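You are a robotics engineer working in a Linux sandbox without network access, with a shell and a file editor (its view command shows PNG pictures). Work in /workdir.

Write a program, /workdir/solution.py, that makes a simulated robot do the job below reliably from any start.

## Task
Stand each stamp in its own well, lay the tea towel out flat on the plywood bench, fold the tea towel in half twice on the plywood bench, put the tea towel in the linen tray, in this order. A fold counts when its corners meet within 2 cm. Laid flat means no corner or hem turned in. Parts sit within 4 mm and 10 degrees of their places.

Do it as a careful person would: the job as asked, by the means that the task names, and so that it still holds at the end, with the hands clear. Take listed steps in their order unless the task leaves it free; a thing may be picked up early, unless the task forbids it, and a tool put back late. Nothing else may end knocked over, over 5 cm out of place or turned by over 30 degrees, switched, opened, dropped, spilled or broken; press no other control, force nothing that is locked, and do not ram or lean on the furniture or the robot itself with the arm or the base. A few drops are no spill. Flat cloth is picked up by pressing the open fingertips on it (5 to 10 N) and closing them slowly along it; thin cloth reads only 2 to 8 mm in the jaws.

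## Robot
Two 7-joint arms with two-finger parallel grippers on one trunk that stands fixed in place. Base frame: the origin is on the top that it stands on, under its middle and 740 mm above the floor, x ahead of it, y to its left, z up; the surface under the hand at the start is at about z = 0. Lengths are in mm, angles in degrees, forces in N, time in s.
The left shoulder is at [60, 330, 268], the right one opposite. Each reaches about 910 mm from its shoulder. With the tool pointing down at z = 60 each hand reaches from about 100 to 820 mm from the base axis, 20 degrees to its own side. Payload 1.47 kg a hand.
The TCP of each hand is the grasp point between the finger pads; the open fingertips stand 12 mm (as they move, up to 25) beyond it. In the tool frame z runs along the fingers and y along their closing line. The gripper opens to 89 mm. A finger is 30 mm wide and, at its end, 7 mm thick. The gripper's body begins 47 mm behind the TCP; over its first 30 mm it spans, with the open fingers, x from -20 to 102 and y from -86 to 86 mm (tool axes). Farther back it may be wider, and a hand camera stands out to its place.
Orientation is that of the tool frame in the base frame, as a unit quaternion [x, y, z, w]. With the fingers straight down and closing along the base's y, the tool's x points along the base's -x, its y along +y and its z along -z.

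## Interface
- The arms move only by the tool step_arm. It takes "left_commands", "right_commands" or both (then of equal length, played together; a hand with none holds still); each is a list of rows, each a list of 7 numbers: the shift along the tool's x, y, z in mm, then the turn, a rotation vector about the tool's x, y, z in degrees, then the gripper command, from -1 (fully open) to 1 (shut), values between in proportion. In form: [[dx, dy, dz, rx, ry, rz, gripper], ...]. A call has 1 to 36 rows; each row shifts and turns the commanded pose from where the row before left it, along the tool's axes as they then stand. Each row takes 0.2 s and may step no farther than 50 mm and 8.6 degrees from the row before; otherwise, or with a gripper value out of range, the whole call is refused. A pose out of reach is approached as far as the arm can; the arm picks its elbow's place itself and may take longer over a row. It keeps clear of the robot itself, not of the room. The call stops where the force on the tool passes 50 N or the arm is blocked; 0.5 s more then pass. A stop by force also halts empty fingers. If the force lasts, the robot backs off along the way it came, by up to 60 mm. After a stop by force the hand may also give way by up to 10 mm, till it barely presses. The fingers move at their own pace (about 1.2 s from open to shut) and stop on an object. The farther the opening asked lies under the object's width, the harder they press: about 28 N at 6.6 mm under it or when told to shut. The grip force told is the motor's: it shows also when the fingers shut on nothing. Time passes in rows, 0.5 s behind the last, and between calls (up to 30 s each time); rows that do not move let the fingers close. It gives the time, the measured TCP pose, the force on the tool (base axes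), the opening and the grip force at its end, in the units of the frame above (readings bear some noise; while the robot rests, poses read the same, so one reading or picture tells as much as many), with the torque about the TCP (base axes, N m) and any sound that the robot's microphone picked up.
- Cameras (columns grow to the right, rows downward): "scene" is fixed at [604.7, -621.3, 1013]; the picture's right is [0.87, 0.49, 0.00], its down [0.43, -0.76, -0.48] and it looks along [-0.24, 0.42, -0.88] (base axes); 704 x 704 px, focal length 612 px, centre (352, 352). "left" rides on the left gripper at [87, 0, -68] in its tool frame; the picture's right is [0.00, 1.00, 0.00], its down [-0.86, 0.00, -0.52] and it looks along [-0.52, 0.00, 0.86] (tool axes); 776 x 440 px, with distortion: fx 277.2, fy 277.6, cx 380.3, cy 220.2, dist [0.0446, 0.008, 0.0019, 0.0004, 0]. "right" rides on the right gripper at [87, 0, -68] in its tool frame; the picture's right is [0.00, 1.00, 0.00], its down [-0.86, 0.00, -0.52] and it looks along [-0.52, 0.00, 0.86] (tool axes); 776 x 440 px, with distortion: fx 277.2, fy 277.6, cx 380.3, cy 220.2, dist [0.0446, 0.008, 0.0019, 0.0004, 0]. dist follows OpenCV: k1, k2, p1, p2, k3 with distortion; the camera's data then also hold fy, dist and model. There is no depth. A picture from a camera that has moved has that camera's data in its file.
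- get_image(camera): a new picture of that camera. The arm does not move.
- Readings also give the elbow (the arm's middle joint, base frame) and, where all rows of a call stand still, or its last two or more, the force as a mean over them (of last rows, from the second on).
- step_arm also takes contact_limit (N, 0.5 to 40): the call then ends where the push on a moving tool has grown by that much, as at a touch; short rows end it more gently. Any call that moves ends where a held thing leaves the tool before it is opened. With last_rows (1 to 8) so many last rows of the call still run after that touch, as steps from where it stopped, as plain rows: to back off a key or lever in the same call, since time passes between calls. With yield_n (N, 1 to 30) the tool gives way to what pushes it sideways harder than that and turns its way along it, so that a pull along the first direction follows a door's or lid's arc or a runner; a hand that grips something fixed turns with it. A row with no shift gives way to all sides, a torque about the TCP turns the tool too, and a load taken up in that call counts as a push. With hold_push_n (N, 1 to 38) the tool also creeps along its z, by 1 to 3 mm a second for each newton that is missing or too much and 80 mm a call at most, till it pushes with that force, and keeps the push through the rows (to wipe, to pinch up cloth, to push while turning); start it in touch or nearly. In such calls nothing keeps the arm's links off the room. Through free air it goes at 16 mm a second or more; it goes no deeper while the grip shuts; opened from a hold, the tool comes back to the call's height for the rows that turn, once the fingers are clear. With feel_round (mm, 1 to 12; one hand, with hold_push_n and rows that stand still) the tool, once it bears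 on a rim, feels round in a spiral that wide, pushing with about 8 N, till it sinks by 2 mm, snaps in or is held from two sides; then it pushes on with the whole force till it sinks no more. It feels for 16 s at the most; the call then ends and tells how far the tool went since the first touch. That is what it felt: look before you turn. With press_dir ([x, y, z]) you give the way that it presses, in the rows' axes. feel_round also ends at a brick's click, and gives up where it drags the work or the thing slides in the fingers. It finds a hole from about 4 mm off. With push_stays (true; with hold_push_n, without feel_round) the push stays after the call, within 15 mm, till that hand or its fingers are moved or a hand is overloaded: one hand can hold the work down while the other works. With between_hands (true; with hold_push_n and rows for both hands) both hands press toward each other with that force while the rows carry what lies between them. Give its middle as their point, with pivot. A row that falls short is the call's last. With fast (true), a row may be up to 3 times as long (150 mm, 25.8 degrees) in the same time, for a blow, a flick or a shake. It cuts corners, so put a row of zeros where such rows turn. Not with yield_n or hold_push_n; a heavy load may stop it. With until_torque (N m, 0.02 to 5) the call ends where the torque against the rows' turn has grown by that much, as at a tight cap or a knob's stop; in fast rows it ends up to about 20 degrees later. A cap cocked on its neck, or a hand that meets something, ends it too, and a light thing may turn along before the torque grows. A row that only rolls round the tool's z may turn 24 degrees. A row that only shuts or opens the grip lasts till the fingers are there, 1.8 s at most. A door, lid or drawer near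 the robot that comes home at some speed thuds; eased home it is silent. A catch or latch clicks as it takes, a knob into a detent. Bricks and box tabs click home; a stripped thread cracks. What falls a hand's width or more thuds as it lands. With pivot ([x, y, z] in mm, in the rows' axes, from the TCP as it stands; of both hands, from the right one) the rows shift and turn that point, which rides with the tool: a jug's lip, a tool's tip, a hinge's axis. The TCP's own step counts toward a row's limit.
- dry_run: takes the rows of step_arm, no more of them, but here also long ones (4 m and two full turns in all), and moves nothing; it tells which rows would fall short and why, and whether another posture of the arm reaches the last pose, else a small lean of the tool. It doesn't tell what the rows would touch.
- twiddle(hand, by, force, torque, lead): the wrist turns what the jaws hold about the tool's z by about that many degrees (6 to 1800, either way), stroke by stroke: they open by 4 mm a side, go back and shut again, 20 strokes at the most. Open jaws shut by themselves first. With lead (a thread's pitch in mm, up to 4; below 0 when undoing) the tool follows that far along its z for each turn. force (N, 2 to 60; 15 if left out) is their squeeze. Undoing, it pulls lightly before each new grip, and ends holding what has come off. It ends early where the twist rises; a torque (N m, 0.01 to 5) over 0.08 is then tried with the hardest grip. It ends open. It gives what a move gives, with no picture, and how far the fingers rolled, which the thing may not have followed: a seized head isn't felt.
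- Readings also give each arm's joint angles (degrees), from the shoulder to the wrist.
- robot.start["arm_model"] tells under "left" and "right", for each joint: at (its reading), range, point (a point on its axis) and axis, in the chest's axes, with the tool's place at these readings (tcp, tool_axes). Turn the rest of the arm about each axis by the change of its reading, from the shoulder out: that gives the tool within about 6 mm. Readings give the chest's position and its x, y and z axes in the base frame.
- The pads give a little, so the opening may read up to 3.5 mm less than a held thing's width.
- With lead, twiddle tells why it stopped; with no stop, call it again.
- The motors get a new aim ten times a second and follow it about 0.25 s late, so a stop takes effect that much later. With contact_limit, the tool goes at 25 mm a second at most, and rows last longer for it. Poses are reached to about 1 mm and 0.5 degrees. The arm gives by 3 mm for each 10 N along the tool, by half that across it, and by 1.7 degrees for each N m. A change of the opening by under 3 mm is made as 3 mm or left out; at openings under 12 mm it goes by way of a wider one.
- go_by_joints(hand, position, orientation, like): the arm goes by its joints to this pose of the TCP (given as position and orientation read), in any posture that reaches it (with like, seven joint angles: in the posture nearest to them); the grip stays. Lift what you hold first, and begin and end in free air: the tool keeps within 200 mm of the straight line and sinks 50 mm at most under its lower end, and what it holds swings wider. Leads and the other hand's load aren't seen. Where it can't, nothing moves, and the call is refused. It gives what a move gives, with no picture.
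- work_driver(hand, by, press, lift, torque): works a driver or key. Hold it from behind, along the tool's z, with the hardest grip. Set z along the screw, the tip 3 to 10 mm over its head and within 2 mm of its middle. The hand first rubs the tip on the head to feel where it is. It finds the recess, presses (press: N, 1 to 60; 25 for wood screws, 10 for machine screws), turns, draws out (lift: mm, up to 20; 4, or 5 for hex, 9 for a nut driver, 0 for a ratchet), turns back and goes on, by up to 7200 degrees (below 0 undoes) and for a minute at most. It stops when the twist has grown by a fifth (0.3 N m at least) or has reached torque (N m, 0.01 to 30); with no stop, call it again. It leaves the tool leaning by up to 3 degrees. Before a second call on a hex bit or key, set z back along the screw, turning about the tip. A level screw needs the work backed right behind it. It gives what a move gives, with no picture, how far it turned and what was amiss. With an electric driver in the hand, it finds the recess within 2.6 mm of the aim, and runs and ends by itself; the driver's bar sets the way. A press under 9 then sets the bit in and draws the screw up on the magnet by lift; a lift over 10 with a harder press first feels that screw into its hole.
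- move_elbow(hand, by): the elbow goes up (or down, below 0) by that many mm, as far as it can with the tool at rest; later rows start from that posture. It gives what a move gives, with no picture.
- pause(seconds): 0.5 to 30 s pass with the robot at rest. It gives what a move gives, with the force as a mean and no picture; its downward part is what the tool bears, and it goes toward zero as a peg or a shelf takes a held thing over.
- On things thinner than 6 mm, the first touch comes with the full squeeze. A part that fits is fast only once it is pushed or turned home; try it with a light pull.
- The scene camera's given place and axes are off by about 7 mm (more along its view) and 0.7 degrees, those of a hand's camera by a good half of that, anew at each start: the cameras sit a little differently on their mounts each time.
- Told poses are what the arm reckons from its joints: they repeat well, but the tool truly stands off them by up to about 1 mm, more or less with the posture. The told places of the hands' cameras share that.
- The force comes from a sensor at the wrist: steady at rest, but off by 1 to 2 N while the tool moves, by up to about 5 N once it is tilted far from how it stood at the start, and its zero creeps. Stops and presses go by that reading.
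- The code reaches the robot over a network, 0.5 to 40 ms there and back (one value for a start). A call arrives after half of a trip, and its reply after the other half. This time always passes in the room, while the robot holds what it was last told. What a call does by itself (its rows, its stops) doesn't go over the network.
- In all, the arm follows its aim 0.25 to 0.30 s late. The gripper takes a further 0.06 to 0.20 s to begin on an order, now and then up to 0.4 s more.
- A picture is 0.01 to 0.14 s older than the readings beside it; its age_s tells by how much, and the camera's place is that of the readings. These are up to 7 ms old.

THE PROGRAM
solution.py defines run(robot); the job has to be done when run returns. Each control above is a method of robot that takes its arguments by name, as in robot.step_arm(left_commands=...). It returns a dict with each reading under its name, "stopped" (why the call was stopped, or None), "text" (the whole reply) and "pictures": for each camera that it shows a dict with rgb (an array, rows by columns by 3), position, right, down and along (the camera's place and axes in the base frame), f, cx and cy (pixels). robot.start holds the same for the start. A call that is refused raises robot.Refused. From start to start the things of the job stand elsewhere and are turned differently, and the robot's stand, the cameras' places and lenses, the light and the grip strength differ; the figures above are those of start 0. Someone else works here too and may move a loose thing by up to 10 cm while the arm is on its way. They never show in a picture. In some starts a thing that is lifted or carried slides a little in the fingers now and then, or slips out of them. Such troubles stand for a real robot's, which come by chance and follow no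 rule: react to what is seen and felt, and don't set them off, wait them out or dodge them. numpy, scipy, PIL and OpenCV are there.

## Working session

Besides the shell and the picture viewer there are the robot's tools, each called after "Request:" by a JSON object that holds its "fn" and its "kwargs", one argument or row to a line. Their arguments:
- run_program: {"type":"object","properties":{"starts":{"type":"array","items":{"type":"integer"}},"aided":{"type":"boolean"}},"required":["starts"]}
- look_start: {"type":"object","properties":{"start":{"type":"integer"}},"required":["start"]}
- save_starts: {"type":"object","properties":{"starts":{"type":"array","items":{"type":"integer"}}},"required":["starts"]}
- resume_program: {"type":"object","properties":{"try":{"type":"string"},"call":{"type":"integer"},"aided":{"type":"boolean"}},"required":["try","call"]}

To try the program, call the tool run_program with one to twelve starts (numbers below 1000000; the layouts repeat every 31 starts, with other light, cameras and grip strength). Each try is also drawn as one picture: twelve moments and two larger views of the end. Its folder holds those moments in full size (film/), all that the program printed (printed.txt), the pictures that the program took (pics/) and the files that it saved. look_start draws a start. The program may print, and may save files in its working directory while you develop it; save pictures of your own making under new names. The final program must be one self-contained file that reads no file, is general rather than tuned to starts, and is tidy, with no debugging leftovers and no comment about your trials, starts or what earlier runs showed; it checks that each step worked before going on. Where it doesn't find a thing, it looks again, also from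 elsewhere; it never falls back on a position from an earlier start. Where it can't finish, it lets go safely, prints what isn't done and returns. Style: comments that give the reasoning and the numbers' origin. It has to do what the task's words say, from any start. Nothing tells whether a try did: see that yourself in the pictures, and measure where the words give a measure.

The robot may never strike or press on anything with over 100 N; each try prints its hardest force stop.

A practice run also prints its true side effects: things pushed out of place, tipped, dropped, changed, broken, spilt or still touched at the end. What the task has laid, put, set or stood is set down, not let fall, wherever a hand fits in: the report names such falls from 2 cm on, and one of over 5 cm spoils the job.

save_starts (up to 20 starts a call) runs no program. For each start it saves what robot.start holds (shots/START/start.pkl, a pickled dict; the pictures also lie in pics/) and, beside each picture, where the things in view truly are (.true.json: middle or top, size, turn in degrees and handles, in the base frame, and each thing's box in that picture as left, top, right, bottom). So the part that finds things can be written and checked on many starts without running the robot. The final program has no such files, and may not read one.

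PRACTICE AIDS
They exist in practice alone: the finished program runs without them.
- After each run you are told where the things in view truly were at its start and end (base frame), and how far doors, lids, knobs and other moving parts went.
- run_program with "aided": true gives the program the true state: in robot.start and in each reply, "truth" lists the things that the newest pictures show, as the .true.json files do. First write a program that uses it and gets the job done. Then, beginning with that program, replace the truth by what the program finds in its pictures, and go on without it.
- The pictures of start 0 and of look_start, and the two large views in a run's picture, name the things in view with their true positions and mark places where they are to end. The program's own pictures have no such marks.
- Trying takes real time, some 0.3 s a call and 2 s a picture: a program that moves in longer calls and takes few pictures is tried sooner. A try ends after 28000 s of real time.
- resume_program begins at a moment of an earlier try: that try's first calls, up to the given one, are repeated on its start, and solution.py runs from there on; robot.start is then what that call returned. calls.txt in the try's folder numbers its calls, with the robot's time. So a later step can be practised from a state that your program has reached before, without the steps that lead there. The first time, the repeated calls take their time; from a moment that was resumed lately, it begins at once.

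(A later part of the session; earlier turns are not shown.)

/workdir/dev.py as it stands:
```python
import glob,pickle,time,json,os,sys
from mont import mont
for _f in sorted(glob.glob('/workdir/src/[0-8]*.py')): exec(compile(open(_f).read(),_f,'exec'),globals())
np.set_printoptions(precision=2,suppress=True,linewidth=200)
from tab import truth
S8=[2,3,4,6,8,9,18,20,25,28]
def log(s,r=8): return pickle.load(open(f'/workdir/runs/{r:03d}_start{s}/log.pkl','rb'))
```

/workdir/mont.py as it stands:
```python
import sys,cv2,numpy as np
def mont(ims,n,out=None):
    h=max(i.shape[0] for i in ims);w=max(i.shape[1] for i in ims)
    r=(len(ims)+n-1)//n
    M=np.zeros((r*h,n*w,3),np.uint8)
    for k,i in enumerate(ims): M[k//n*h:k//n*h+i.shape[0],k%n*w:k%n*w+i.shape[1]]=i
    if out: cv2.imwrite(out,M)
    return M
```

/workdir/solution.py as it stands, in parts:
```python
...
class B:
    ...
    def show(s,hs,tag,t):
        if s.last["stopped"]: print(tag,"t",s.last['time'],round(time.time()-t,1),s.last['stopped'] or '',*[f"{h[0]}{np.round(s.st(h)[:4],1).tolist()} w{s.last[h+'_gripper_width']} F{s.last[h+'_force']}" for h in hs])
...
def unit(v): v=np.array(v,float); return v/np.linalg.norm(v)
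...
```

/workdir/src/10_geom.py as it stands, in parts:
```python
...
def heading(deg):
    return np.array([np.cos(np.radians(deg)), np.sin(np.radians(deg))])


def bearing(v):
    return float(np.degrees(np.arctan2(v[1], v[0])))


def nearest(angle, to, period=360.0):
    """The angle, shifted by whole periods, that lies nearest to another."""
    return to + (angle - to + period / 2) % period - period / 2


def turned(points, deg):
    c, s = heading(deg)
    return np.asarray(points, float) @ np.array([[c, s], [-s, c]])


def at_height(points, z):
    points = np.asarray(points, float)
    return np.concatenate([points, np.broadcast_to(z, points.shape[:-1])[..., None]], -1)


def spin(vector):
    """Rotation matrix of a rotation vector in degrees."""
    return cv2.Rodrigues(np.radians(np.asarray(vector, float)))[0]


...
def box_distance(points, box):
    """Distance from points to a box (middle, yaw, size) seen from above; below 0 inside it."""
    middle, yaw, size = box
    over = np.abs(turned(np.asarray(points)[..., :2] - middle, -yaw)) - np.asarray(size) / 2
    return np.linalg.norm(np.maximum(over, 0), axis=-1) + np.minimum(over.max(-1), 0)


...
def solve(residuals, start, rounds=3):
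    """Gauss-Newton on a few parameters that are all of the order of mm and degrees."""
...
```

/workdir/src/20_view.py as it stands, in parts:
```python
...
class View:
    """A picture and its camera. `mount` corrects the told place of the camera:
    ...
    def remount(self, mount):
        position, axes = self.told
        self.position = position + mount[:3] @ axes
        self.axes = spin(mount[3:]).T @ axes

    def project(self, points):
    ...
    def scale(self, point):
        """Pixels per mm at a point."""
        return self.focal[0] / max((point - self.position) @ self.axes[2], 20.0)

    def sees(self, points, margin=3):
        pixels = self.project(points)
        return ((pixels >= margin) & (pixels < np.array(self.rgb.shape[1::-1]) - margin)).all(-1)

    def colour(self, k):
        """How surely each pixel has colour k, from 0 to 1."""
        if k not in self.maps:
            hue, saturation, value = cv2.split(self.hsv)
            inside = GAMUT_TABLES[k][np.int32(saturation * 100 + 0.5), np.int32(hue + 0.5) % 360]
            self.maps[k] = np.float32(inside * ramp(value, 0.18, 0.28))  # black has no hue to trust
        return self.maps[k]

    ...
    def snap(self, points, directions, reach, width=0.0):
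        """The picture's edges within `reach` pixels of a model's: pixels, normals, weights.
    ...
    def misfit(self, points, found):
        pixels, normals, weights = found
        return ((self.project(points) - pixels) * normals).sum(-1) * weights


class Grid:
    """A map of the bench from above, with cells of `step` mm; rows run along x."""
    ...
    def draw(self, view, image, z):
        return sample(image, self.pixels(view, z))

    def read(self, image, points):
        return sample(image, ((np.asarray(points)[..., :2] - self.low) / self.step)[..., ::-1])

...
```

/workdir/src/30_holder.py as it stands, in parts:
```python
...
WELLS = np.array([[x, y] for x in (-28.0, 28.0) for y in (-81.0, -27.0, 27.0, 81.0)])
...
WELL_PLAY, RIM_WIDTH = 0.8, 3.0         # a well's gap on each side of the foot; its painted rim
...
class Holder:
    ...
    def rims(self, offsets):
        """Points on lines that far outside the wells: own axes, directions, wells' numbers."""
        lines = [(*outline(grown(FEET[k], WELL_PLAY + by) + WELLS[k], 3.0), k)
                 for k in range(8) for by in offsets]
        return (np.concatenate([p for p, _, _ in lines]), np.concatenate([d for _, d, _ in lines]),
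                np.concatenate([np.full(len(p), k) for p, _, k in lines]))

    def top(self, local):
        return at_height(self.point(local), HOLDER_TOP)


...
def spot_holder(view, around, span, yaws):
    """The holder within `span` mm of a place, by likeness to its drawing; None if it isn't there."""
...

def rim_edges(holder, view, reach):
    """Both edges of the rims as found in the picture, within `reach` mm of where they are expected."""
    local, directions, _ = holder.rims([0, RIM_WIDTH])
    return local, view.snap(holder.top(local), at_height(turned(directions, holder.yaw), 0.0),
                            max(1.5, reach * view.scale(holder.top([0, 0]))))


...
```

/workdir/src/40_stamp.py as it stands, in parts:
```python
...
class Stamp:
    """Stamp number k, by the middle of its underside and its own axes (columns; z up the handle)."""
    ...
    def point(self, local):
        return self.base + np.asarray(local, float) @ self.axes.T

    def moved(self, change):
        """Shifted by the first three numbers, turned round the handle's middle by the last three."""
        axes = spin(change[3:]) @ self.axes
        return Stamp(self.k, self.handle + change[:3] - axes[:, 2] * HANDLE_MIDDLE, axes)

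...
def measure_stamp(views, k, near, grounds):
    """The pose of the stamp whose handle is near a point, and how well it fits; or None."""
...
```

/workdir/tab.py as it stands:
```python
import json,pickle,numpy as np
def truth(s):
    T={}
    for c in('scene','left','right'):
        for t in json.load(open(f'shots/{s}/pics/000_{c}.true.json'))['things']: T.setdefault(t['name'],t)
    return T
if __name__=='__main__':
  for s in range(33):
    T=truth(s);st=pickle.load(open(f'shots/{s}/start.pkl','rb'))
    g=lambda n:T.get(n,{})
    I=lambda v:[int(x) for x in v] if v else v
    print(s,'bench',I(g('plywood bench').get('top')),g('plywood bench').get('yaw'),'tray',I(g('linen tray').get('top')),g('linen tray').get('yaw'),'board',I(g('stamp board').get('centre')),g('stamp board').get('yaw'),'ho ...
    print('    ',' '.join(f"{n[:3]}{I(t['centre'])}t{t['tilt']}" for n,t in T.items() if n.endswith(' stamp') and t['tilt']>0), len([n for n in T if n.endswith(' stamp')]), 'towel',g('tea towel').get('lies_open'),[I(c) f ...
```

View /workdir/v/a.jpg

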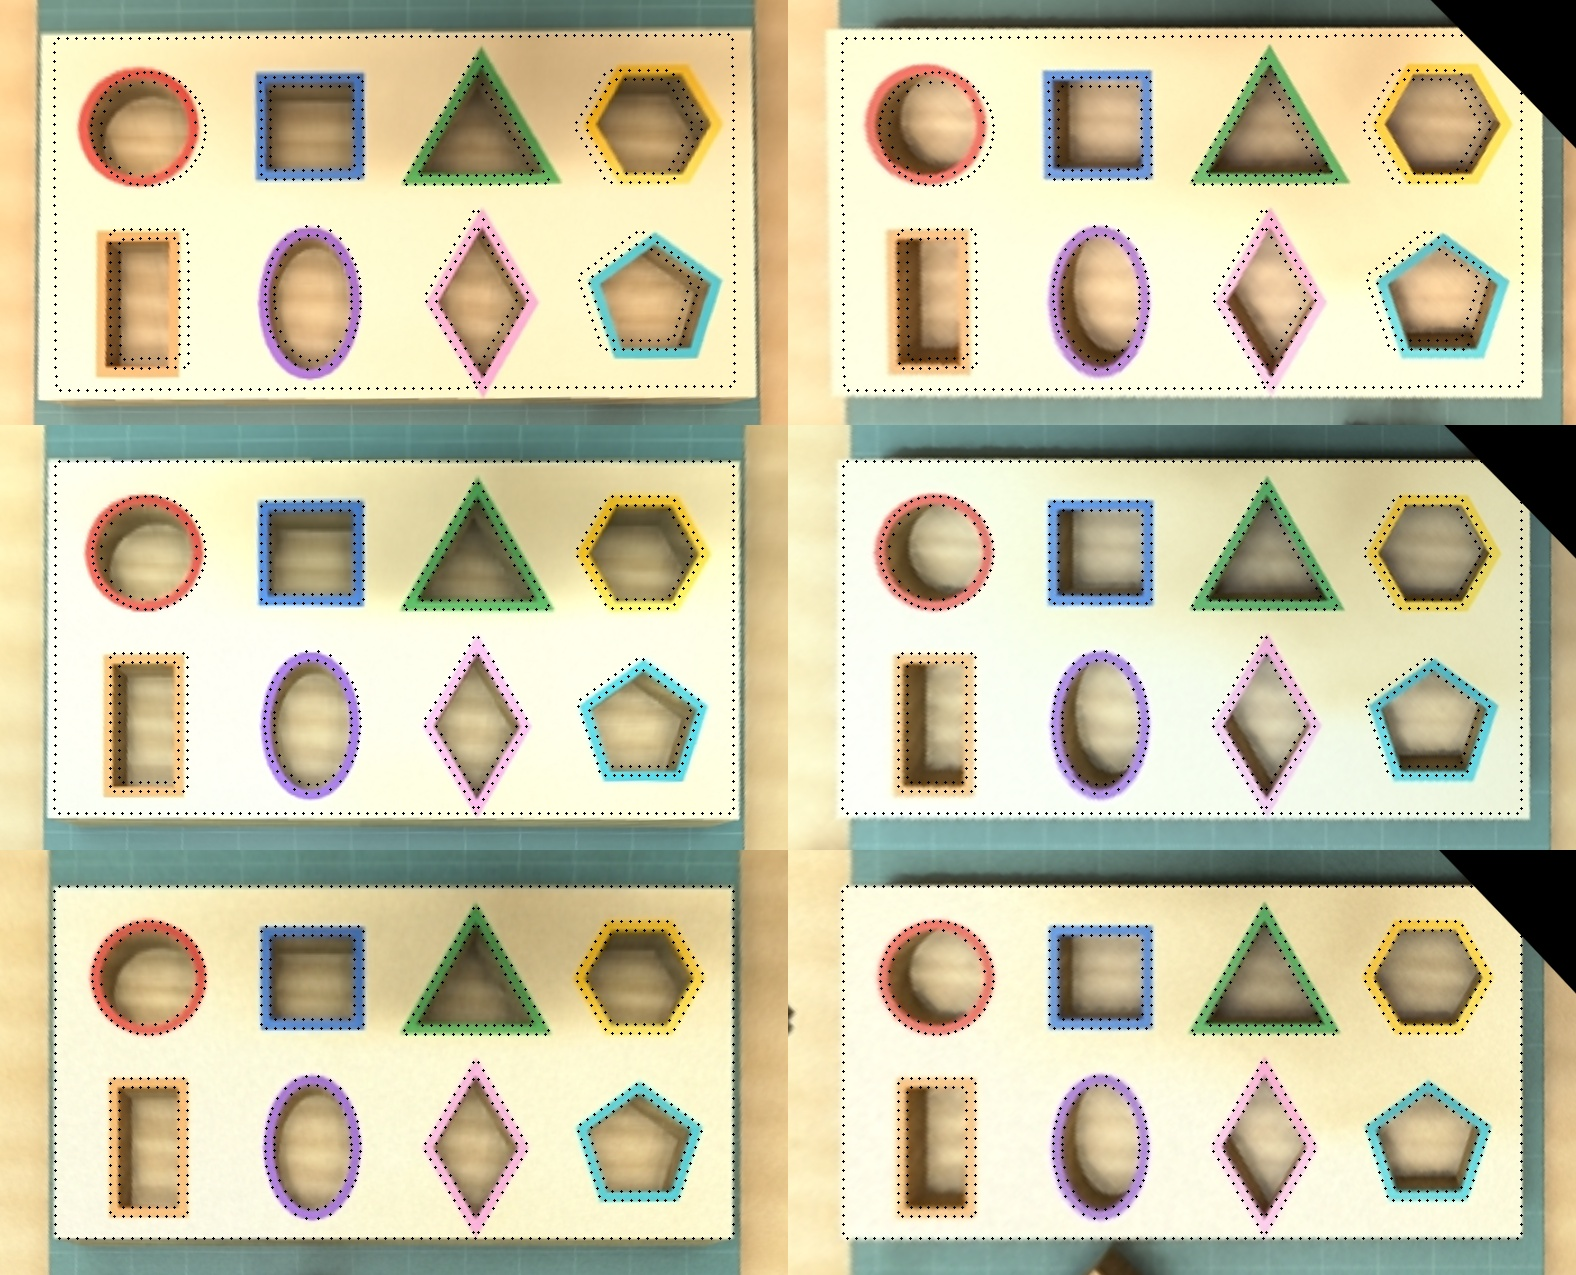

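```bash
cd /workdir && python - <<'EOF'
s=open('src/30_holder.py').read()
a=s.index('def rim_edges')
s=s[:a]+'''def rim_lines(holder, view, reach):
    """The rims' middle lines as found in the picture, within `reach` mm of where they are expected."""
    local, directions, _ = holder.rims([RIM_WIDTH / 2])
    return local, view.snap(holder.top(local), at_height(turned(directions, holder.yaw), 0.0),
                            max(1.5, reach * view.scale(holder.top([0, 0]))), RIM_WIDTH)


def refine_holder(holder, view):
    for reach in (2.5, 2.5, 1.5, 1.5):
        local, found = rim_lines(holder, view, reach)
        holder = Holder(solve(lambda x: view.misfit(Holder(x).top(local), found), holder.place, 1))
    return holder


def calibrate(views, rough):
    """The camera's mount and the holder's place that fit views from all sides at once.
    An error of the mount turns with the hand while the holder stays, which tells them apart.
    None if a view doesn't show the holder near `rough`."""
    def spotted(view, depth):
        view.remount(np.array([0, 0, depth, 0, 0, 0]))
        return spot_holder(view, rough.middle, 24, [rough.yaw])

    # The mount is most uncertain along the view, which changes the holder's size in the picture.
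    depth = max(range(-20, 21, 4), key=lambda d: spotted(views[0], d).score)
    holders = [spotted(view, depth) for view in views]
    if min(holder.score for holder in holders) < 0.4:
        return None
    x = np.array([*rough.place, 0, 0, depth, 0, 0, 0])
    spread = np.array([4, 4, 10, 0.5, 0.5, 0.5])  # what the mount may be off by

    def residuals(x):
        parts = [x[3:] / spread]
        for view, (local, found) in zip(views, lines):
            view.remount(x[3:])
            parts.append(view.misfit(Holder(x[:3]).top(local), found))
        return np.concatenate(parts)

    for _ in range(5):
        lines = [rim_lines(refine_holder(holder, view), view, 2.0) for holder, view in zip(holders, views)]
        x = solve(residuals, x, 2)
        holders = [Holder(x[:3])] * len(views)
    calibrate.rms = float(np.sqrt(np.mean(residuals(x) ** 2)))
    return x[3:], holders[0]
'''
open('src/30_holder.py','w').write(s)
EOF
cat > t1.py <<'EOF'
from dev import *
M={}
for s in S8:
    L=log(s);T=truth(s);t=time.time()
    h=spot_holder(View(L[0]['pic']),[350,280],200,range(-40,41,4));t1=time.time()-t
    vs=[View(l['pic']) for l in L if l['tag'] in('cal','st')]
    vs=[v for v in vs if v.sees(h.top(WELLS),20).sum()>=7 and (v.project(h.top(WELLS))[:,1]<260).sum()>=7]
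    m,H=calibrate(vs,h)
    M[s]=(m,H.place)
    print(s,len(vs),'mount',m,'H',H.place-[*T['stamp holder']['centre'][:2],0],round(calibrate.rms,2),'dev',np.abs([refine_holder(H,v).place-H.place for v in vs]).max(0),round(t1,1),round(time.time()-t,1))
pickle.dump(M,open('mounts.pkl','wb'))
EOF
python t1.py; python t3.py | cut -c1-70
```

```text
2 3 mount [ 2.75 -1.44 -1.52 -0.39 -0.05  0.05] H [-0.09 -1.14 -0.01] 0.32 dev [0.01 0.01 0.05] 1.4 4.0
3 3 mount [ 4.23 -3.52  6.42 -0.31  0.28  0.28] H [ 0.98  0.03 -0.04] 0.33 dev [0.06 0.02 0.08] 1.3 3.9
4 3 mount [-2.92  3.2  -5.49 -0.27 -0.12  0.05] H [ 0.84 -0.25 -0.1 ] 0.3 dev [0.03 0.02 0.05] 1.2 3.9
6 3 mount [ 1.12 -0.75 13.02 -0.3   0.56 -0.16] H [-0.58 -1.41  0.11] 0.27 dev [0.01 0.01 0.04] 1.3 4.0
8 3 mount [-1.77  2.69 -2.91 -0.35 -0.31 -0.2 ] H [-0.81  1.27  0.  ] 0.27 dev [0.02 0.01 0.04] 1.3 3.9
9 3 mount [-1.14 -0.19 -0.93 -0.46  0.31  0.07] H [ 0.25  0.34 -0.25] 0.35 dev [0.05 0.02 0.05] 1.3 4.0
18 3 mount [-1.09 -3.83  5.96 -0.    0.5  -0.49] H [0.72 0.53 0.14] 0.28 dev [0.08 0.03 0.01] 1.3 3.9
20 3 mount [-2.89 -2.81 -2.16 -0.1   0.44  0.04] H [-1.24 -0.01 -0.04] 0.4 dev [0.06 0.01 0.07] 1.3 4.0
25 3 mount [-0.05 -3.81  1.38  0.04 -0.18 -0.56] H [ 1.29  0.03 -0.18] 0.28 dev [0.04 0.01 0.05] 1.3 4.2
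28 3 mount [ 1.23  0.44  2.1  -0.39  0.15 -0.45] H [ 1.19 -0.77 -0.07] 0.35 dev [0.01 0.01 0.09] 1.6 4.3
2 oblo 16 16.0 [ 0.12  0.23 -0.2 ] 89.4 1.1 [(0, 0.65), (0, 0.57), (15
2 squa 0 0.0 [ 0.01 -0.1  -0.38] 0.1 1.32 [(0, 1.32), (0, 0.73), (10, 
2 hexa 0 0.0 [-0.14 -0.02 -0.04] 29.9 1.29 [(0, 1.29), (0, 0.69), (0, 
2 roun 0 0.0 [-0.18  0.01 -0.66] -2.0 1.41 [(0, 1.41), (0, 0.7), (6, 0
3 roun 100 99.6 [-0.3  -0.32 -1.41] -5.2 1.2 [(99, 1.19), (99, 1.2), (
3 oval 17 16.5 [ 0.2  -0.47 -0.12] -89.6 1.19 [(0, 0.78), (0, 0.49), (
3 squa 0 0.0 [-0.06 -0.31  0.09] -0.4 1.5 [(0, 1.5), (0, 0.59), (6, 1.
3 tria 0 0.0 [ 5.16 -0.4  -0.11] 29.8 1.28 [(0, 1.28), (0, 0.7), (11, 
4 pent 98 99.3 [1.03 0.88 0.99] 3.1 1.15 [(99, 1.15), (99, 1.13), (104
4 oblo 90 91.4 [-0.52  0.79  0.29] -83.4 1.28 [(91, 1.28), (91, 1.28),
4 roun 0 0.0 [0.25 0.41 0.8 ] -6.0 1.51 [(0, 1.51), (0, 0.72), (18, 0.
4 squa 0 0.0 [0.09 0.37 1.1 ] -0.3 1.56 [(0, 1.56), (0, 0.56), (12, 0.
6 pent 98 99.8 [0.44 0.72 0.85] 3.2 1.18 [(99, 1.17), (99, 1.18), (98,
6 squa 97 99.0 [-0.25  0.31 -0.75] -0.7 1.29 [(99, 1.29), (99, 1.29), 
6 hexa 21 20.7 [0.1  0.62 0.69] -30.0 1.24 [(0, 0.63), (0, 0.47), (13,
6 roun 0 0.0 [0.24 0.42 0.08] -7.0 1.58 [(0, 1.58), (0, 0.73), (0, 1.5
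8 hexa 100 100.5 [ 0.57  0.   -1.18] -6.6 1.18 [(100, 1.18), (100, 1.1
8 squa 97 98.4 [ 0.3  -0.14 -0.68] 2.0 1.37 [(98, 1.37), (98, 1.36), (
8 roun 0 0.0 [-0.11  0.03 -0.68] 5.0 1.29 [(0, 1.29), (0, 0.67), (17, 
8 tria 0 0.0 [ 5.03  0.12 -0.09] 29.9 1.29 [(0, 1.29), (0, 0.7), (16, 
9 oval 95 97.2 [-1.   -0.44  0.12] 89.2 1.09 [(97, 1.09), (97, 1.07), 
9 roun 0 0.0 [ 0.22  0.16 -0.25] 4.1 1.38 [(0, 1.38), (0, 0.64), (5, 0
9 squa 0 0.0 [0.2  0.06 0.67] -0.2 1.24 [(0, 1.24), (0, 0.57), (14, 0.
9 tria 0 0.0 [-4.95 -1.92  0.6 ] 29.4 1.31 [(0, 1.31), (0, 0.56), (11,
18 hexa 0 0.0 [0.07 0.04 0.08] 28.9 1.28 [(0, 1.28), (0, 0.77), (6, 0.
18 oval 0 0.0 [0.4  0.08 0.05] -88.6 1.27 [(0, 1.27), (0, 0.74), (12, 
18 roun 0 0.0 [ 0.01 -0.08 -0.3 ] 0.5 1.36 [(0, 1.36), (0, 0.64), (6, 
18 squa 0 0.0 [ 0.21 -0.23  0.34] 0.8 1.38 [(0, 1.38), (0, 0.62), (0, 
20 squa 0 0.0 [ 0.16 -0.17 -1.06] 0.5 1.16 [(0, 1.16), (0, 0.58), (14,
20 roun 0 0.0 [ 0.35  0.04 -0.81] 1.6 1.28 [(0, 1.28), (0, 0.67), (6, 
20 tria 0 0.0 [-4.63 -1.98 -0.16] 29.8 1.19 [(0, 1.19), (0, 0.46), (11
20 hexa 0 0.0 [ 0.18 -0.03 -0.23] -30.0 1.37 [(0, 1.37), (0, 0.6), (3,
25 oblo 0 0.0 [-0.45 -0.3   0.31] 89.3 1.31 [(0, 1.31), (0, 0.63), (4,
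25 diam 0 0.0 [-0.1   0.5   0.23] -89.6 1.29 [(0, 1.29), (0, 0.62), (2
25 roun 0 0.0 [0.17 0.06 0.24] 5.3 1.46 [(0, 1.46), (0, 0.62), (13, 0.
25 squa 0 0.0 [0.03 0.23 0.54] -0.2 1.35 [(0, 1.35), (0, 0.7), (4, 1.0
28 tria 93 93.0 [-0.01  0.19 -5.82] -42.1 1.19 [(93, 1.19), (94, 0.78)
28 squa 0 0.0 [-0.12 -0.56  0.26] -0.0 1.36 [(0, 1.36), (0, 0.58), (12
28 hexa 0 0.0 [-0.25 -0.43 -0.04] 29.5 1.31 [(0, 1.31), (0, 0.67), (18
28 pent 0 0.0 [-0.56 -1.75 -0.17] -18.1 1.36 [(0, 1.36), (0, 0.66), (3
```

```bash
cd /workdir && ls runs/008_start2/pics | head -8; cat runs/008_start2/pics/$(ls runs/008_start2/pics | grep json | sed -n 5p); echo; head -12 runs/008_start2/calls.txt | cut -c1-200; python - <<'EOF'
import pickle
s=pickle.load(open('/workdir/shots/0/start.pkl','rb'))
print(s.keys())
for j in s['arm_model']['left']['joints'] if 'joints' in s['arm_model']['left'] else [s['arm_model']['left']]: print(j)
print({k:v for k,v in s['arm_model']['left'].items() if k!='joints'})
L=pickle.load(open('/workdir/runs/008_start2/log.pkl','rb'))
print(L[3]['pic']['position'].tolist(),L[3]['pic']['right'].tolist())
EOF
df -h /workdir | tail -1
```

```text
000_left.json
000_left.png
000_right.json
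000_right.png
000_scene.json
000_scene.png
003_left.json
003_left.png
{"position": [336.2, 217.2, 218.8], "right": [-1.0, -0.0019, -0.0003], "down": [-0.0018, 0.8576, 0.5141], "along": [-0.0006, 0.5141, -0.8577], "f": 277.2, "cx": 380.3, "cy": 220.2, "fy": 277.6, "dist": [0.0446, 0.008, 0.0019, 0.0004, 0], "model": "radial", "age_s": 0.076}
1 5.2 s step_arm
2 5.2 s get_image
3 8.4 s step_arm
4 8.4 s get_image
5 11.4 s step_arm
6 11.4 s get_image
7 14.4 s step_arm
8 14.4 s get_image
9 16.3 s step_arm
10 16.4 s get_image
11 18.3 s step_arm
12 18.4 s get_image
dict_keys(['stopped', 'text', 'time', 'left_position', 'left_orientation', 'left_force', 'left_torque', 'left_gripper_width', 'left_gripper_force', 'left_joint angles', 'left_elbow', 'right_position', 'right_orientation', 'right_force', 'right_torque', 'right_gripper_width', 'right_gripper_force', 'right_joint angles', 'right_elbow', 'chest position', 'chest axes', 'pictures', 'arm_model'])
{'at': [-28.58, -17.34, 8.94, 129.48, 2.9, 67.68, 158.8], 'range': [[-175.0, 175.0], [-116.0, 118.0], [-175.0, 175.0], [-3.0, 181.0], [-175.0, 175.0], [-95.0, 178.0], [-175.0, 175.0]], 'point': [[60.0, 330.0, 0.0], [60.0, 330.0, 0.0], [-16.7, 288.2, 279.7], [30.7, 304.7, 295.2], [355.0, 426.0, 236.7], [355.0, 426.0, 236.7], [426.0, 453.3, 139.8]], 'axis': [[0.0, 0.0, -1.0], [-0.4784, 0.8781, 0.0], [0.2617, 0.1426, -0.9545], [-0.3424, 0.9384, 0.0463], [-0.8629, -0.3335, 0.3797], [-0.3607, 0.9327, -0.0005], [-0.0004, 0.0004, 1.0]], 'slides': [False, False, False, False, False, False, False], 'tcp': [426.0, 453.3, -10.0], 'tool_axes': [[-1.0, 0.001, -0.0004], [0.001, 1.0, -0.0004], [0.0004, -0.0004, -1.0]]}
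{'at': [-28.58, -17.34, 8.94, 129.48, 2.9, 67.68, 158.8], 'range': [[-175.0, 175.0], [-116.0, 118.0], [-175.0, 175.0], [-3.0, 181.0], [-175.0, 175.0], [-95.0, 178.0], [-175.0, 175.0]], 'point': [[60.0, 330.0, 0.0], [60.0, 330.0, 0.0], [-16.7, 288.2, 279.7], [30.7, 304.7, 295.2], [355.0, 426.0, 236.7], [355.0, 426.0, 236.7], [426.0, 453.3, 139.8]], 'axis': [[0.0, 0.0, -1.0], [-0.4784, 0.8781, 0.0], [0.2617, 0.1426, -0.9545], [-0.3424, 0.9384, 0.0463], [-0.8629, -0.3335, 0.3797], [-0.3607, 0.9327, -0.0005], [-0.0004, 0.0004, 1.0]], 'slides': [False, False, False, False, False, False, False], 'tcp': [426.0, 453.3, -10.0], 'tool_axes': [[-1.0, 0.001, -0.0004], [0.001, 1.0, -0.0004], [0.0004, -0.0004, -1.0]]}
[335.4, 391.3, 218.1] [1.0, 0.0066, -0.0003]
/dev/vda        252G  2.1G   80G   3% /
```

```bash
cd /workdir && cat > src/50_arms.py <<'EOF'


# ---------------------------------------------------------------- the arms

LEFT, RIGHT = "left", "right"
SHOULDER = {LEFT: np.array([60.0, 330.0]), RIGHT: np.array([60.0, -330.0])}
DOWN = np.diag([-1.0, 1.0, -1.0])  # the tool's axes with the fingers straight down, at yaw 0
WIDE = 89.0                        # the gripper's full opening
TIP = 24.5                         # from the TCP to the ends of nearly shut fingers
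CAMERA = np.array([87.0, 0.0, -68.0])  # the hand camera in the tool's axes


class Trouble(Exception):
    """A step didn't go as planned. The caller looks again and tries anew."""


def pose(point, yaw, opening, pitch=0.0, roll=0.0):
    """A hand's pose as seven numbers that can be interpolated. The camera looks along the yaw's
    heading from behind the fingers; a pitch above 0 leans the hand over with the camera on top."""
    return np.array([*point, yaw, pitch, roll, opening], float)


def tool_axes(p):
    return Rotation.from_euler("ZYX", p[3:6], degrees=True).as_matrix() @ DOWN


def pose_of(position, axes, about_yaw, opening):
    yaw, pitch, roll = Rotation.from_matrix(axes @ DOWN).as_euler("ZYX", degrees=True)
    return pose(position, nearest(yaw, about_yaw), opening, pitch, roll)


def changed(p, z=None, opening=None, up=0.0, back=0.0):
    """A pose at another height or opening, raised, or drawn back along the fingers."""
    p = p.copy()
    p[:3] += np.array([0, 0, up]) - back * tool_axes(p)[:, 2]
    p[2] = p[2] if z is None else z
    p[6] = p[6] if opening is None else opening
    return p


def easy_yaw(hand, point):
    """The yaw at which the wrist is in the middle of its 175 degrees to either side."""
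    return bearing(np.asarray(point)[:2] - SHOULDER[hand]) - 180


class Arms:
    def __init__(self, robot):
        self.robot, self.now = robot, robot.start
        self.opening = {hand: self.width(hand) for hand in SHOULDER}
        self.mount = {hand: np.zeros(6) for hand in SHOULDER}

    def width(self, hand):
        return self.now[hand + "_gripper_width"]

    def force(self, hand):
        return np.array(self.now[hand + "_force"], float)

    def pose(self, hand):
        """The measured pose, with the yaw counted on through full turns as the wrist has it."""
        position = self.now[hand + "_position"]
        wrist = self.now[hand + "_joint angles"][6] * (1 if hand == LEFT else -1)
        axes = Rotation.from_quat(self.now[hand + "_orientation"]).as_matrix()
        return pose_of(position, axes, easy_yaw(hand, position) + wrist, self.opening[hand])

    def rows(self, hand, poses):
        here = self.pose(hand)
        position, axes, rows = here[:3], tool_axes(here), []
        for p in poses:
            shift = (p[:3] - position) @ axes
            turn = Rotation.from_matrix(axes.T @ tool_axes(p)).as_rotvec(degrees=True)
            shift *= 49.5 / max(49.5, np.linalg.norm(shift))
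            turn *= 8.55 / max(8.55, np.linalg.norm(turn))
            rows.append([*shift.tolist(), *turn.tolist(), float(np.clip(1 - 2 * p[6] / WIDE, -1, 1))])
            position, axes = position + axes @ shift, axes @ spin(turn)
        return rows

    def move(self, paths, step=45.0, **options):
        """Take one hand or both through lists of poses, at up to `step` mm a row.
        Returns None on arrival, or else why the move ended early."""
        count = len(next(iter(paths.values())))
        points = np.array([[self.pose(hand), *path] for hand, path in paths.items()])
        poses = []
        for i in range(count):
            change = points[:, i + 1] - points[:, i]
            rows = int(np.ceil(max(1, np.linalg.norm(change[:, :3], axis=1).max() / step,
                                   np.abs(change[:, 3:6]).sum(1).max() / 8.4)))
            poses += [points[:, i] + change * (row + 1) / rows for row in range(rows)]
        for first in range(0, len(poses), 35):
            part = np.array(poses[first:first + 35])
            if not options:
                part = np.concatenate([part, part[-1:]])  # a row of rest lets the late arm catch up
            commands = {hand + "_commands": self.rows(hand, part[:, i]) for i, hand in enumerate(paths)}
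            self.now = self.robot.step_arm(**commands, **options)
            self.opening.update(zip(paths, part[-1, :, 6]))
            trace(self, paths)  #DBG
            if self.now["stopped"]:
                return self.now["stopped"]
            for hand, aim in zip(paths, part[-1]):
                off = self.pose(hand) - aim
                if "hold_push_n" not in options and (np.linalg.norm(off[:3]) > 8 or np.abs(off[3:6]).max() > 5):
                    return "the %s arm fell short" % hand
        return None

    def go(self, paths, step=45.0):
        stopped = self.move(paths, step)
        if stopped:
            raise Trouble(stopped)

    def settle(self, hand, aim):
        """Go to a pose and take out what is left of the error, down to the readings' noise."""
        for _ in range(3):
            self.go({hand: [aim]}, 20.0)
            off = self.pose(hand) - aim
            if np.linalg.norm(off[:3]) < 0.3 and np.abs(off[3:6]).max() < 0.3:
                break

    def grip(self, openings, **options):
        """Move only the fingers; such a row lasts till they are there."""
        commands = {hand + "_commands": [[0, 0, 0, 0, 0, 0, 1 - 2 * opening / WIDE]]
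                    for hand, opening in openings.items()}
        self.now = self.robot.step_arm(**commands, **options)
        self.opening.update(openings)
        trace(self, openings)  #DBG

    def travel(self, hand, aim, height):
        """Up to a height that clears everything, across, and down to a pose."""
        here = self.pose(hand)
        self.go({hand: [changed(here, z=max(here[2], height)), changed(aim, z=max(aim[2], height)), aim]})

    def look(self, hand):
        view = View(self.robot.get_image(camera=hand)["pictures"][hand], self.mount[hand])
        view.hand = self.pose(hand)
        return view
EOF
cat > src/60_stamps.py <<'EOF'


# ---------------------------------------------------------------- standing the stamps in their wells

WELL_FLOOR = 15.0
HANDLE_OPENING = 32.0   # 7 mm of air on each side of the handle
GRIP_HEIGHT = 32.0 + TIP  # the fingertips end 2 mm above the barrel's lower end
CARRY = 140.0           # a carried stamp's foot passes 15 mm above those that stand in the wells


def handle_candidates(views, k, holder):
    """Places, the likeliest first, at which several views agree that there is a lump of colour k."""
    grid = Grid(holder.board[0] - 400, holder.board[0] + 400, 4.0)
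    lumps = [cv2.GaussianBlur(cv2.morphologyEx(view.colour(k), cv2.MORPH_OPEN, np.ones((5, 5))), (0, 0), 3)
             for view in views]
    heights, layers = np.array([11.0, 21.0, 31.0, 42.0, 53.0, 65.0]), []
    for z in heights:
        votes = np.sort([grid.draw(view, lump, z) for view, lump in zip(views, lumps)], 0)
        layers.append(cv2.GaussianBlur(votes[-2], (0, 0), 1.0))
    # The towel's print has the same colours, so places near the board come first.
    best = np.max(layers, 0) / (1 + np.maximum(box_distance(grid.xy, holder.board), 0) / 100)
    height = heights[np.argmax(layers, 0)]
    for _ in range(4):
        cell = np.unravel_index(best.argmax(), best.shape)
        if best[cell] > 0.06:
            yield np.array([*grid.xy[cell], height[cell]])
        best[np.linalg.norm(grid.xy - grid.xy[cell], axis=-1) < 28] = 0


class StampJob:
    """The left hand stands the stamps in their wells."""

    def __init__(self, arms):
        self.arms, self.holder, self.stamps = arms, None, {}

    # ---- looking

    def look_down(self, point, height, yaw, pitch=20.0, opening=WIDE):
        """A picture with the camera about over a point."""
        aim = pose([0, 0, height], yaw, opening, pitch)
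        aim[:2] = point - (tool_axes(aim) @ CAMERA)[:2]
        self.arms.travel(LEFT, aim, CARRY)
        return self.arms.look(LEFT)

    def find_holder(self):
        """Find the holder from high up, and calibrate the camera on it."""
        for place in ([480, 280], [560, 100], [620, 330], [480, -100]):
            view = self.look_down(place, 300, -180, 14)
            rough = spot_holder(view, np.subtract(place, [100, 0]), 220, range(-180, 180, 6))
            if rough.score < 0.4:
                continue
            # The hand shifts as well as turns, or a turn of the camera about the tool wouldn't show.
            views = []
            for yaw, shift in ((-180, [15, 0]), (-270, [45, -10]), (-90, [45, 25]), (-180, [110, 0])):
                self.arms.travel(LEFT, pose([*rough.middle + shift, 150 + shift[0] / 2], yaw, WIDE), CARRY)
                views.append(self.arms.look(LEFT))
            result = calibrate(views, rough)
            if result:
                self.arms.mount[LEFT], self.holder = result
                note("mount", result[0], self.holder.place, calibrate.rms)  #DBG
                return
        raise Trouble("the stamp holder wasn't found")

    def grounds(self, point):
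        """The heights on which a stamp with its handle over this point can rest."""
        board, holder = (box_distance(point, box) for box in (self.holder.board, self.holder.box))
        return ([0.0] * int(board > -45) + [BOARD_TOP] * int(board < 45 and holder > -45)
                + [WELL_FLOOR, HOLDER_TOP] * int(holder < 20))

    def measure(self, views, k, near):
        stamp = measure_stamp(views, k, near, self.grounds(near))
        note("  measure", NAMES[k], near, stamp and (stamp.base, round(stamp.tilt), round(stamp.fit, 2)))  #DBG
        return stamp if stamp and stamp.fit > 0.7 else None

    def survey(self, wanted):
        """Find these stamps, with two pictures side by side; then from other places, if any is missing."""
        missing = set(wanted)
        for k in wanted:
            self.stamps.pop(k, None)
        for ahead, left, height in ((160, 0, 230), (100, -30, 300), (170, -200, 230), (60, 40, 200)):
            views = [self.look_down(self.holder.point([ahead, left + side]), height, -180) for side in (65, -65)]
            for k in sorted(missing):
                found = (self.measure(views, k, near) for near in handle_candidates(views, k, self.holder))
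                stamp = next((stamp for stamp in found if stamp), None)
                if stamp:
                    self.stamps[k] = stamp
                    missing.remove(k)
            if not missing:
                break

    def seated(self, stamp):
        """In its well: a foot that is 12 mm deep in it can't be off by more than the play."""
        return (np.linalg.norm(stamp.base[:2] - self.holder.well(stamp.k)) < 4 and stamp.tilt < 8
                and stamp.base[2] < WELL_FLOOR + 5)

    def close_look(self, k, yaw):
        """Measure a stamp from near by; the second picture is taken right over it, at this yaw."""
        near, views = self.stamps[k].handle, []
        side = yaw - 70 * np.sign(yaw - easy_yaw(LEFT, near))
        for way in (side, yaw):
            self.arms.travel(LEFT, pose(near + [0, 0, 72], way, HANDLE_OPENING + 16), near[2] + 72)
            views.append(self.arms.look(LEFT))
        stamp = self.measure(views, k, near)
        if stamp is None:
            raise Trouble("the %s stamp is no longer where it was" % NAMES[k])
        self.stamps[k] = stamp
        compare(stamp)  #DBG
        return stamp

    # ---- choosing how to take hold

    def finger_room(self, k, point, yaw):
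        """The air between the open fingers at a point and the other stamps' handles."""
        box = point[:2], yaw, (30, HANDLE_OPENING + 26)
        return min([box_distance(other.handle, box) - BARREL_RADIUS
                    for other in self.stamps.values() if other.k != k], default=99.0)

    def yaw_cost(self, point, yaw):
        """Low for a wrist near the middle of its range, with the camera not out beyond the board's
        left side, where the wall is."""
        camera = point[:2] - 110 * heading(yaw)
        outward = turned(camera - self.holder.middle, -self.holder.yaw)[1] - 220
        wrist = abs(yaw - easy_yaw(LEFT, point))
        return wrist / 30 + max(wrist - 140, 0) + max(outward, 0) / 5

    def choose_yaws(self, stamp):
        """The hand's yaw at the stamp and at its well."""
        k, well, options = stamp.k, self.holder.well(stamp.k), []
        least = nearest(self.holder.yaw - bearing(stamp.axes[:, 0]), 0, SYMMETRY[k])
        for yaw in range(-360, 1, 10):
            room = self.finger_room(k, stamp.handle, yaw)
            for turn in least + SYMMETRY[k] * np.arange(-1, 2):
                options.append((self.yaw_cost(stamp.handle, yaw) + self.yaw_cost(well, yaw + turn)
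                                + abs(turn) / 60 + max(12 - room, 0), yaw, yaw + turn))
        return min(options)[1:]

    # ---- handling

    def grasp(self, stamp, grip):
        """Take the stamp by its barrel. Returns it as it lies in the tool's axes."""
        self.arms.settle(LEFT, changed(grip, back=36))
        if self.arms.move({LEFT: [grip]}, 8.0, contact_limit=8):
            raise Trouble("the fingers met something on the way to the %s stamp" % NAMES[stamp.k])
        self.arms.settle(LEFT, grip)
        self.arms.grip({LEFT: 0.0})
        self.check_hold()
        here = self.arms.pose(LEFT)
        axes = tool_axes(here)
        held = Stamp(stamp.k, (stamp.base - here[:3]) @ axes, axes.T @ stamp.axes)
        return held.moved(np.array([0, -held.handle[1], 0, 0, 0, 0]))  # the jaws centre the barrel

    def check_hold(self):
        if not 13 < self.arms.width(LEFT) < 21:  # the barrel is 18 mm, and the pads give
            raise Trouble("no handle in the jaws")

    def carrying(self, held, target, about_yaw):
        """The hand's pose that puts a held stamp where `target` is."""
        axes = target.axes @ held.axes.T
        return pose_of(target.base - axes @ held.base, axes, about_yaw, 0.0)

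    def set_down(self, aim, beyond=4.0):
        """Lower the held stamp till it touches, at most a little beyond a pose. Returns how far above it."""
        self.arms.move({LEFT: [changed(aim, up=-beyond)]}, 3.0, contact_limit=3)
        return self.arms.pose(LEFT)[2] - aim[2]

    def release(self):
        self.arms.grip({LEFT: HANDLE_OPENING})
        self.arms.go({LEFT: [changed(self.arms.pose(LEFT), back=45)]}, 25.0)

    def seat(self, k):
        """Take a standing or leaning stamp from above and put it into its well."""
        yaw, _ = self.choose_yaws(self.stamps[k])
        stamp = self.close_look(k, yaw)
        if stamp.tilt > 45 or self.seated(stamp):
            return
        yaw, well_yaw = self.choose_yaws(stamp)
        up = spin([0, 0, -yaw]) @ stamp.axis
        grip = pose(stamp.point([0, 0, GRIP_HEIGHT]), yaw, HANDLE_OPENING,
                    np.degrees(np.arctan2(up[0], up[2])), -np.degrees(np.arcsin(up[1])))
        held = self.grasp(stamp, grip)
        self.arms.look(LEFT)  #DBG
        turn = nearest(self.holder.yaw, bearing(stamp.axes[:, 0]) + well_yaw - yaw, SYMMETRY[k])
        target = Stamp(k, [*self.holder.well(k), WELL_FLOOR], spin([0, 0, turn]))
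        aim = self.carrying(held, target, well_yaw)
        hover = changed(aim, up=HOLDER_TOP - WELL_FLOOR + 5)
        self.arms.travel(LEFT, hover, CARRY)
        self.arms.settle(LEFT, hover)
        self.check_hold()
        self.arms.look(LEFT)  #DBG
        remember(held=(held.k, held.base, held.axes), holder=self.holder.place, mount=self.arms.mount[LEFT])  #DBG
        above = self.set_down(aim)
        note(NAMES[k], "above", round(above, 1), self.arms.force(LEFT), self.arms.now["left_elbow"])  #DBG
        if above > 5:
            self.arms.move({LEFT: [self.arms.pose(LEFT)] * 3}, hold_push_n=8, feel_round=3)
            above = self.arms.pose(LEFT)[2] - aim[2]
            note("   felt", round(above, 1), self.arms.pose(LEFT) - aim, self.arms.now["text"][:200])  #DBG
        self.release()
        self.stamps[k] = target

    def free_spot(self, k):
        """The place on the board, ahead of the holder, that is farthest from the other stamps."""
        spots = [self.holder.point([ahead, left]) for ahead in (170, 190, 150) for left in (0, -40, 40)]
        others = [other.handle[:2] for other in self.stamps.values() if other.k != k]
        return max(spots, key=lambda spot: min([100, *[np.linalg.norm(spot - other) for other in others]]))

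    def lying_grip(self, stamp, yaw, lean):
        """Fingers astride a lying barrel, their lowest corner 2.5 mm above the ground.
        Leaning, that corner goes near the barrel's end, so the other one clears the foot."""
        grip = pose([0, 0, 0], yaw, HANDLE_OPENING - 2, -lean)
        axes = tool_axes(grip)
        lowest = axes @ [15.0 if lean else 0.0, 0, TIP]
        grip[:3] = [*stamp.point([0, 0, 45 if lean else 40])[:2], stamp.ground + 2.5] - lowest
        return grip

    def lay_ready(self, k):
        """Lay a lying stamp on the free board with its handle to the left, where the hand has room to lean."""
        stamp = self.stamps[k]
        way = bearing(stamp.axis)
        spot, ready = self.free_spot(k), self.holder.yaw + 90
        _, yaw, end_yaw = min((self.yaw_cost(stamp.handle, way + 180 * i) + self.yaw_cost(spot, ready + 180 * j),
                               way + 180 * i, ready + 180 * j)
                              for i in range(-3, 2) for j in range(-3, 2) if (i + j) % 2 == 0)
        stamp = self.close_look(k, yaw)
        if stamp.tilt < 45:
            return
        yaw = nearest(bearing(stamp.axis), yaw, 180)
        held = self.grasp(stamp, self.lying_grip(stamp, yaw, 0))
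        shift = [*spot - stamp.handle[:2], BOARD_TOP - stamp.ground]
        target = stamp.moved(np.r_[shift, 0, 0, end_yaw - yaw])
        aim = self.carrying(held, target, end_yaw)
        self.arms.travel(LEFT, changed(aim, up=8), CARRY - 20)
        self.check_hold()
        note("lay", self.set_down(aim))  #DBG
        self.release()
        self.stamps[k] = target

    def stand_up(self, k):
        """Take the lying stamp with the hand leaning 35 degrees toward the handle's end, which keeps the
        camera 15 mm off the board, and swing it over to the other side till the stamp stands."""
        yaw = nearest(bearing(self.stamps[k].axis) + 180, -90)
        stamp = self.close_look(k, yaw)
        if stamp.tilt < 45:
            return
        yaw = nearest(bearing(stamp.axis) + 180, yaw)
        held = self.grasp(stamp, self.lying_grip(stamp, yaw, 35))
        axes = spin(unit(np.cross(stamp.axis, [0, 0, 1])) * stamp.tilt) @ stamp.axes
        target = Stamp(k, [*self.free_spot(k), BOARD_TOP], axes)
        aim = self.carrying(held, target, yaw)
        self.arms.travel(LEFT, changed(aim, up=8), 100)
        self.check_hold()
        picture(self.arms, "scene")  #DBG
        note("stand", self.set_down(aim), self.arms.now["left_elbow"], self.arms.now["left_joint angles"])  #DBG
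        self.release()
        self.arms.travel(LEFT, pose(target.handle + [0, 0, 80], yaw, HANDLE_OPENING), CARRY)
        self.stamps[k] = target

    def is_ready(self, stamp):
        return (np.linalg.norm(stamp.handle[:2] - self.free_spot(stamp.k)) < 30
                and abs(nearest(bearing(stamp.axis) - self.holder.yaw - 90, 0)) < 25)

    def run(self):
        self.find_holder()
        self.survey(range(8))
        for k in self.stamps: compare(self.stamps[k])  #DBG
        for _ in range(30):
            left = [stamp for stamp in self.stamps.values() if not self.seated(stamp)]
            if not left:
                break
            # Standing stamps first: that frees the board for standing the lying ones up.
            stamp = min(left, key=lambda s: (s.tilt > 45, s.tilt > 45 and not self.is_ready(s), s.k))
            try:
                if stamp.tilt < 45:
                    self.seat(stamp.k)
                elif self.is_ready(stamp):
                    self.stand_up(stamp.k)
                else:
                    self.lay_ready(stamp.k)
            except Trouble as trouble:
                note("TROUBLE", NAMES[stamp.k], trouble, self.arms.pose(LEFT))  #DBG
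                self.arms.look(LEFT)  #DBG
                self.release()
                self.survey([s.k for s in left])
        self.survey(range(8))
        say("seated", [int(self.seated(s)) for s in self.stamps.values()], self.arms.now["time"])  #DBG
EOF
cat > src/90_main.py <<'EOF'


def run(robot):
    robot = Spy(robot)  #DBG
    arms = Arms(robot)
    try:  #DBG
        arms.go({LEFT: [pose([400, 280, 300], -180, WIDE)], RIGHT: [pose([340, -400, 330], -180, WIDE)]})
        StampJob(arms).run()
    finally:  #DBG
        robot.save()  #DBG
EOF
cat > src/05_debug.py <<'EOF'
import pickle, time  #DBG
np.set_printoptions(precision=1, suppress=True, linewidth=200)  #DBG
LOG, NOTES, TRUTH = [], [], {}  #DBG
def note(*a): NOTES.append(" ".join(map(str, a)))  #DBG
def say(*a): note(*a); print(*a)  #DBG
def remember(**k): LOG[-1].update(k)  #DBG
def picture(arms, c): arms.robot.get_image(camera=c)  #DBG
def trace(arms, hands): note("     t", arms.now["time"], "#%d" % arms.robot.calls, *["%s%s w%s F%s" % (h[0], arms.pose(h), arms.width(h), arms.force(h)) for h in hands], arms.now["stopped"] or "")  #DBG
def compare(s):  #DBG
    t = TRUTH.get(NAMES[s.k] + " stamp")  #DBG
    if t: note("  truth", NAMES[s.k], s.point([-5.25 * (s.k == 2), 0, 26]) - t["centre"], t["tilt"], round(s.tilt), round(nearest(bearing(s.axes[:, 0]) - t["yaw"] - [0, 0, 30, 30, 90, 90, 90, -18][s.k], 0, SYMMETRY[s.k]), 1))  #DBG
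class Spy:  #DBG
    def __init__(self, r): self.r, self.start, self.Refused, self.calls, self.last = r, r.start, r.Refused, 0, r.start  #DBG
    def __getattr__(self, name):  #DBG
        def call(**k):  #DBG
            self.calls += 1  #DBG
            out = getattr(self.r, name)(**k)  #DBG
            if name == "get_image":  #DBG
                T = {t["name"]: t for t in out.get("truth") or []}  #DBG
                TRUTH.update(T)  #DBG
                pic = dict(out["pictures"][k["camera"]])  #DBG
                pic["rgb"] = cv2.imencode(".png", np.ascontiguousarray(pic["rgb"]), [cv2.IMWRITE_PNG_COMPRESSION, 1])[1]  #DBG
                LOG.append(dict(cam=k["camera"], pic=pic, truth=T, call=self.calls, now={a: b for a, b in self.last.items() if a not in ("pictures", "truth", "arm_model")}))  #DBG
                note("     pic", len(LOG) - 1, k["camera"])  #DBG
            elif name != "dry_run": self.last = out  #DBG
            return out  #DBG
        return call  #DBG
    def save(self):  #DBG
        pickle.dump(LOG, open("log.pkl", "wb")); open("notes.txt", "w").write("\n".join(NOTES) + "\n")  #DBG
EOF
cat > build.sh <<'EOF'
#!/bin/sh
# build.sh [final]
cd /workdir
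if [ "$1" = final ]; then cat src/*.py | python3 -c "
import sys
out=[];dedent=None
for l in sys.stdin.read().split('\n'):
    if l.endswith('#DBG'): continue
    out.append(l)
print('\n'.join(out).rstrip())" > solution.py
else cat src/*.py > solution.py; fi
python3 -m py_compile solution.py && wc -l solution.py
EOF
chmod +x build.sh
python - <<'EOF'
s=open('/workdir/src/90_main.py').read()
s='''

def job(robot):
    arms = Arms(robot)
    arms.go({LEFT: [pose([400, 280, 300], -180, WIDE)], RIGHT: [pose([340, -400, 330], -180, WIDE)]})
    StampJob(arms).run()


def run(robot):
    robot = Spy(robot)  #DBG
    try: return job(robot)  #DBG
    finally: robot.save()  #DBG
    job(robot)
'''
open('/workdir/src/90_main.py','w').write(s)
s=open('/workdir/dev.py').read()
s+='''
def load(r,s):
    L=pickle.load(open(f'/workdir/runs/{r:03d}_start{s}/log.pkl','rb'))
    for l in L:
        if l['pic']['rgb'].ndim<3: l['pic']['rgb']=cv2.imdecode(l['pic']['rgb'],1)
    return L
'''
open('/workdir/dev.py','w').write(s)
EOF
./build.sh; python - <<'EOF'
import sys;sys.path.insert(0,'/workdir')
from dev import *
M=pickle.load(open('mounts.pkl','rb'))
# survey test on the two 'st' views
for s in (6,28,20):
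    L=log(s);T=truth(s);H=Holder(M[s][1]);J=StampJob(None);J.holder=H
    vs=[View(l['pic'],M[s][0]) for l in L if l['tag'] in ('st',)]
    t=time.time()
    for k in range(8):
        out=[]
        for near in handle_candidates(vs,k,H):
            st=measure_stamp(vs,k,near,J.grounds(near))
            out.append((int(np.linalg.norm(near-T[NAMES[k]+' stamp']['centre'])),st and round(st.fit,2),st and round(st.tilt)))
        print(s,NAMES[k],T[NAMES[k]+' stamp']['tilt'],out)
    print(time.time()-t)
EOF
```

```text
1057 solution.py
6 round 0 [(18, 1.61, 0), (236, 0.69, 98)]
6 square 97 [(12, 1.56, 98), (36, 1.56, 98)]
6 triangle 0 [(18, 1.26, 0), (382, 0.72, 107), (353, 0.72, 107)]
6 hexagon 21 [(13, 1.25, 20), (32, 1.25, 20), (281, 0.44, 99), (44, 1.25, 20)]
6 oblong 0 [(18, 1.47, 0), (221, 0.59, 108), (35, 1.47, 0), (175, 0.58, 107)]
6 oval 0 [(18, 1.49, 0), (285, 0.54, 94), (253, 0.54, 94), (32, 1.49, 0)]
6 diamond 0 [(18, 1.47, 0), (68, 0.59, 0), (270, 0.64, 93), (240, 0.64, 93)]
6 pentagon 98 [(574, 0.6, 100), (537, 0.57, 96)]
31.276653051376343
28 round 0 [(7, 1.41, 0)]
28 square 0 [(16, 1.43, 0), (25, 1.43, 0)]
28 triangle 93 [(570, 0.23, 0), (173, 0.44, 96), (196, None, None), (544, 0.23, 0)]
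28 hexagon 0 [(5, 1.22, 0), (317, 0.41, 100), (340, 0.48, 102), (32, 1.22, 0)]
28 oblong 0 [(4, None, None)]
28 oval 0 [(18, 1.43, 0)]
28 diamond 0 [(7, 1.27, 0)]
28 pentagon 0 [(532, 0.33, 0)]
15.466785669326782
20 round 0 [(18, 1.26, 0)]
20 square 0 [(16, 1.39, 0), (31, 1.39, 0), (47, 1.39, 0)]
20 triangle 0 [(19, 1.16, 0)]
20 hexagon 0 [(7, 1.21, 0), (291, 0.52, 101), (266, 0.37, 100), (286, 0.41, 101)]
20 oblong 0 [(7, 1.24, 0), (124, None, None), (379, 0.38, 0), (421, 0.38, 0)]
20 oval 0 [(18, 1.26, 0)]
20 diamond 0 [(18, 1.29, 0), (276, 0.46, 97)]
20 pentagon 0 [(18, 1.28, 0)]
19.785259246826172
```

```bash
cd /workdir && sed -i 's/stamp.fit > 0.7 else/stamp.fit > 0.85 else/' src/60_stamps.py && ./build.sh
```

```text
1057 solution.py
```

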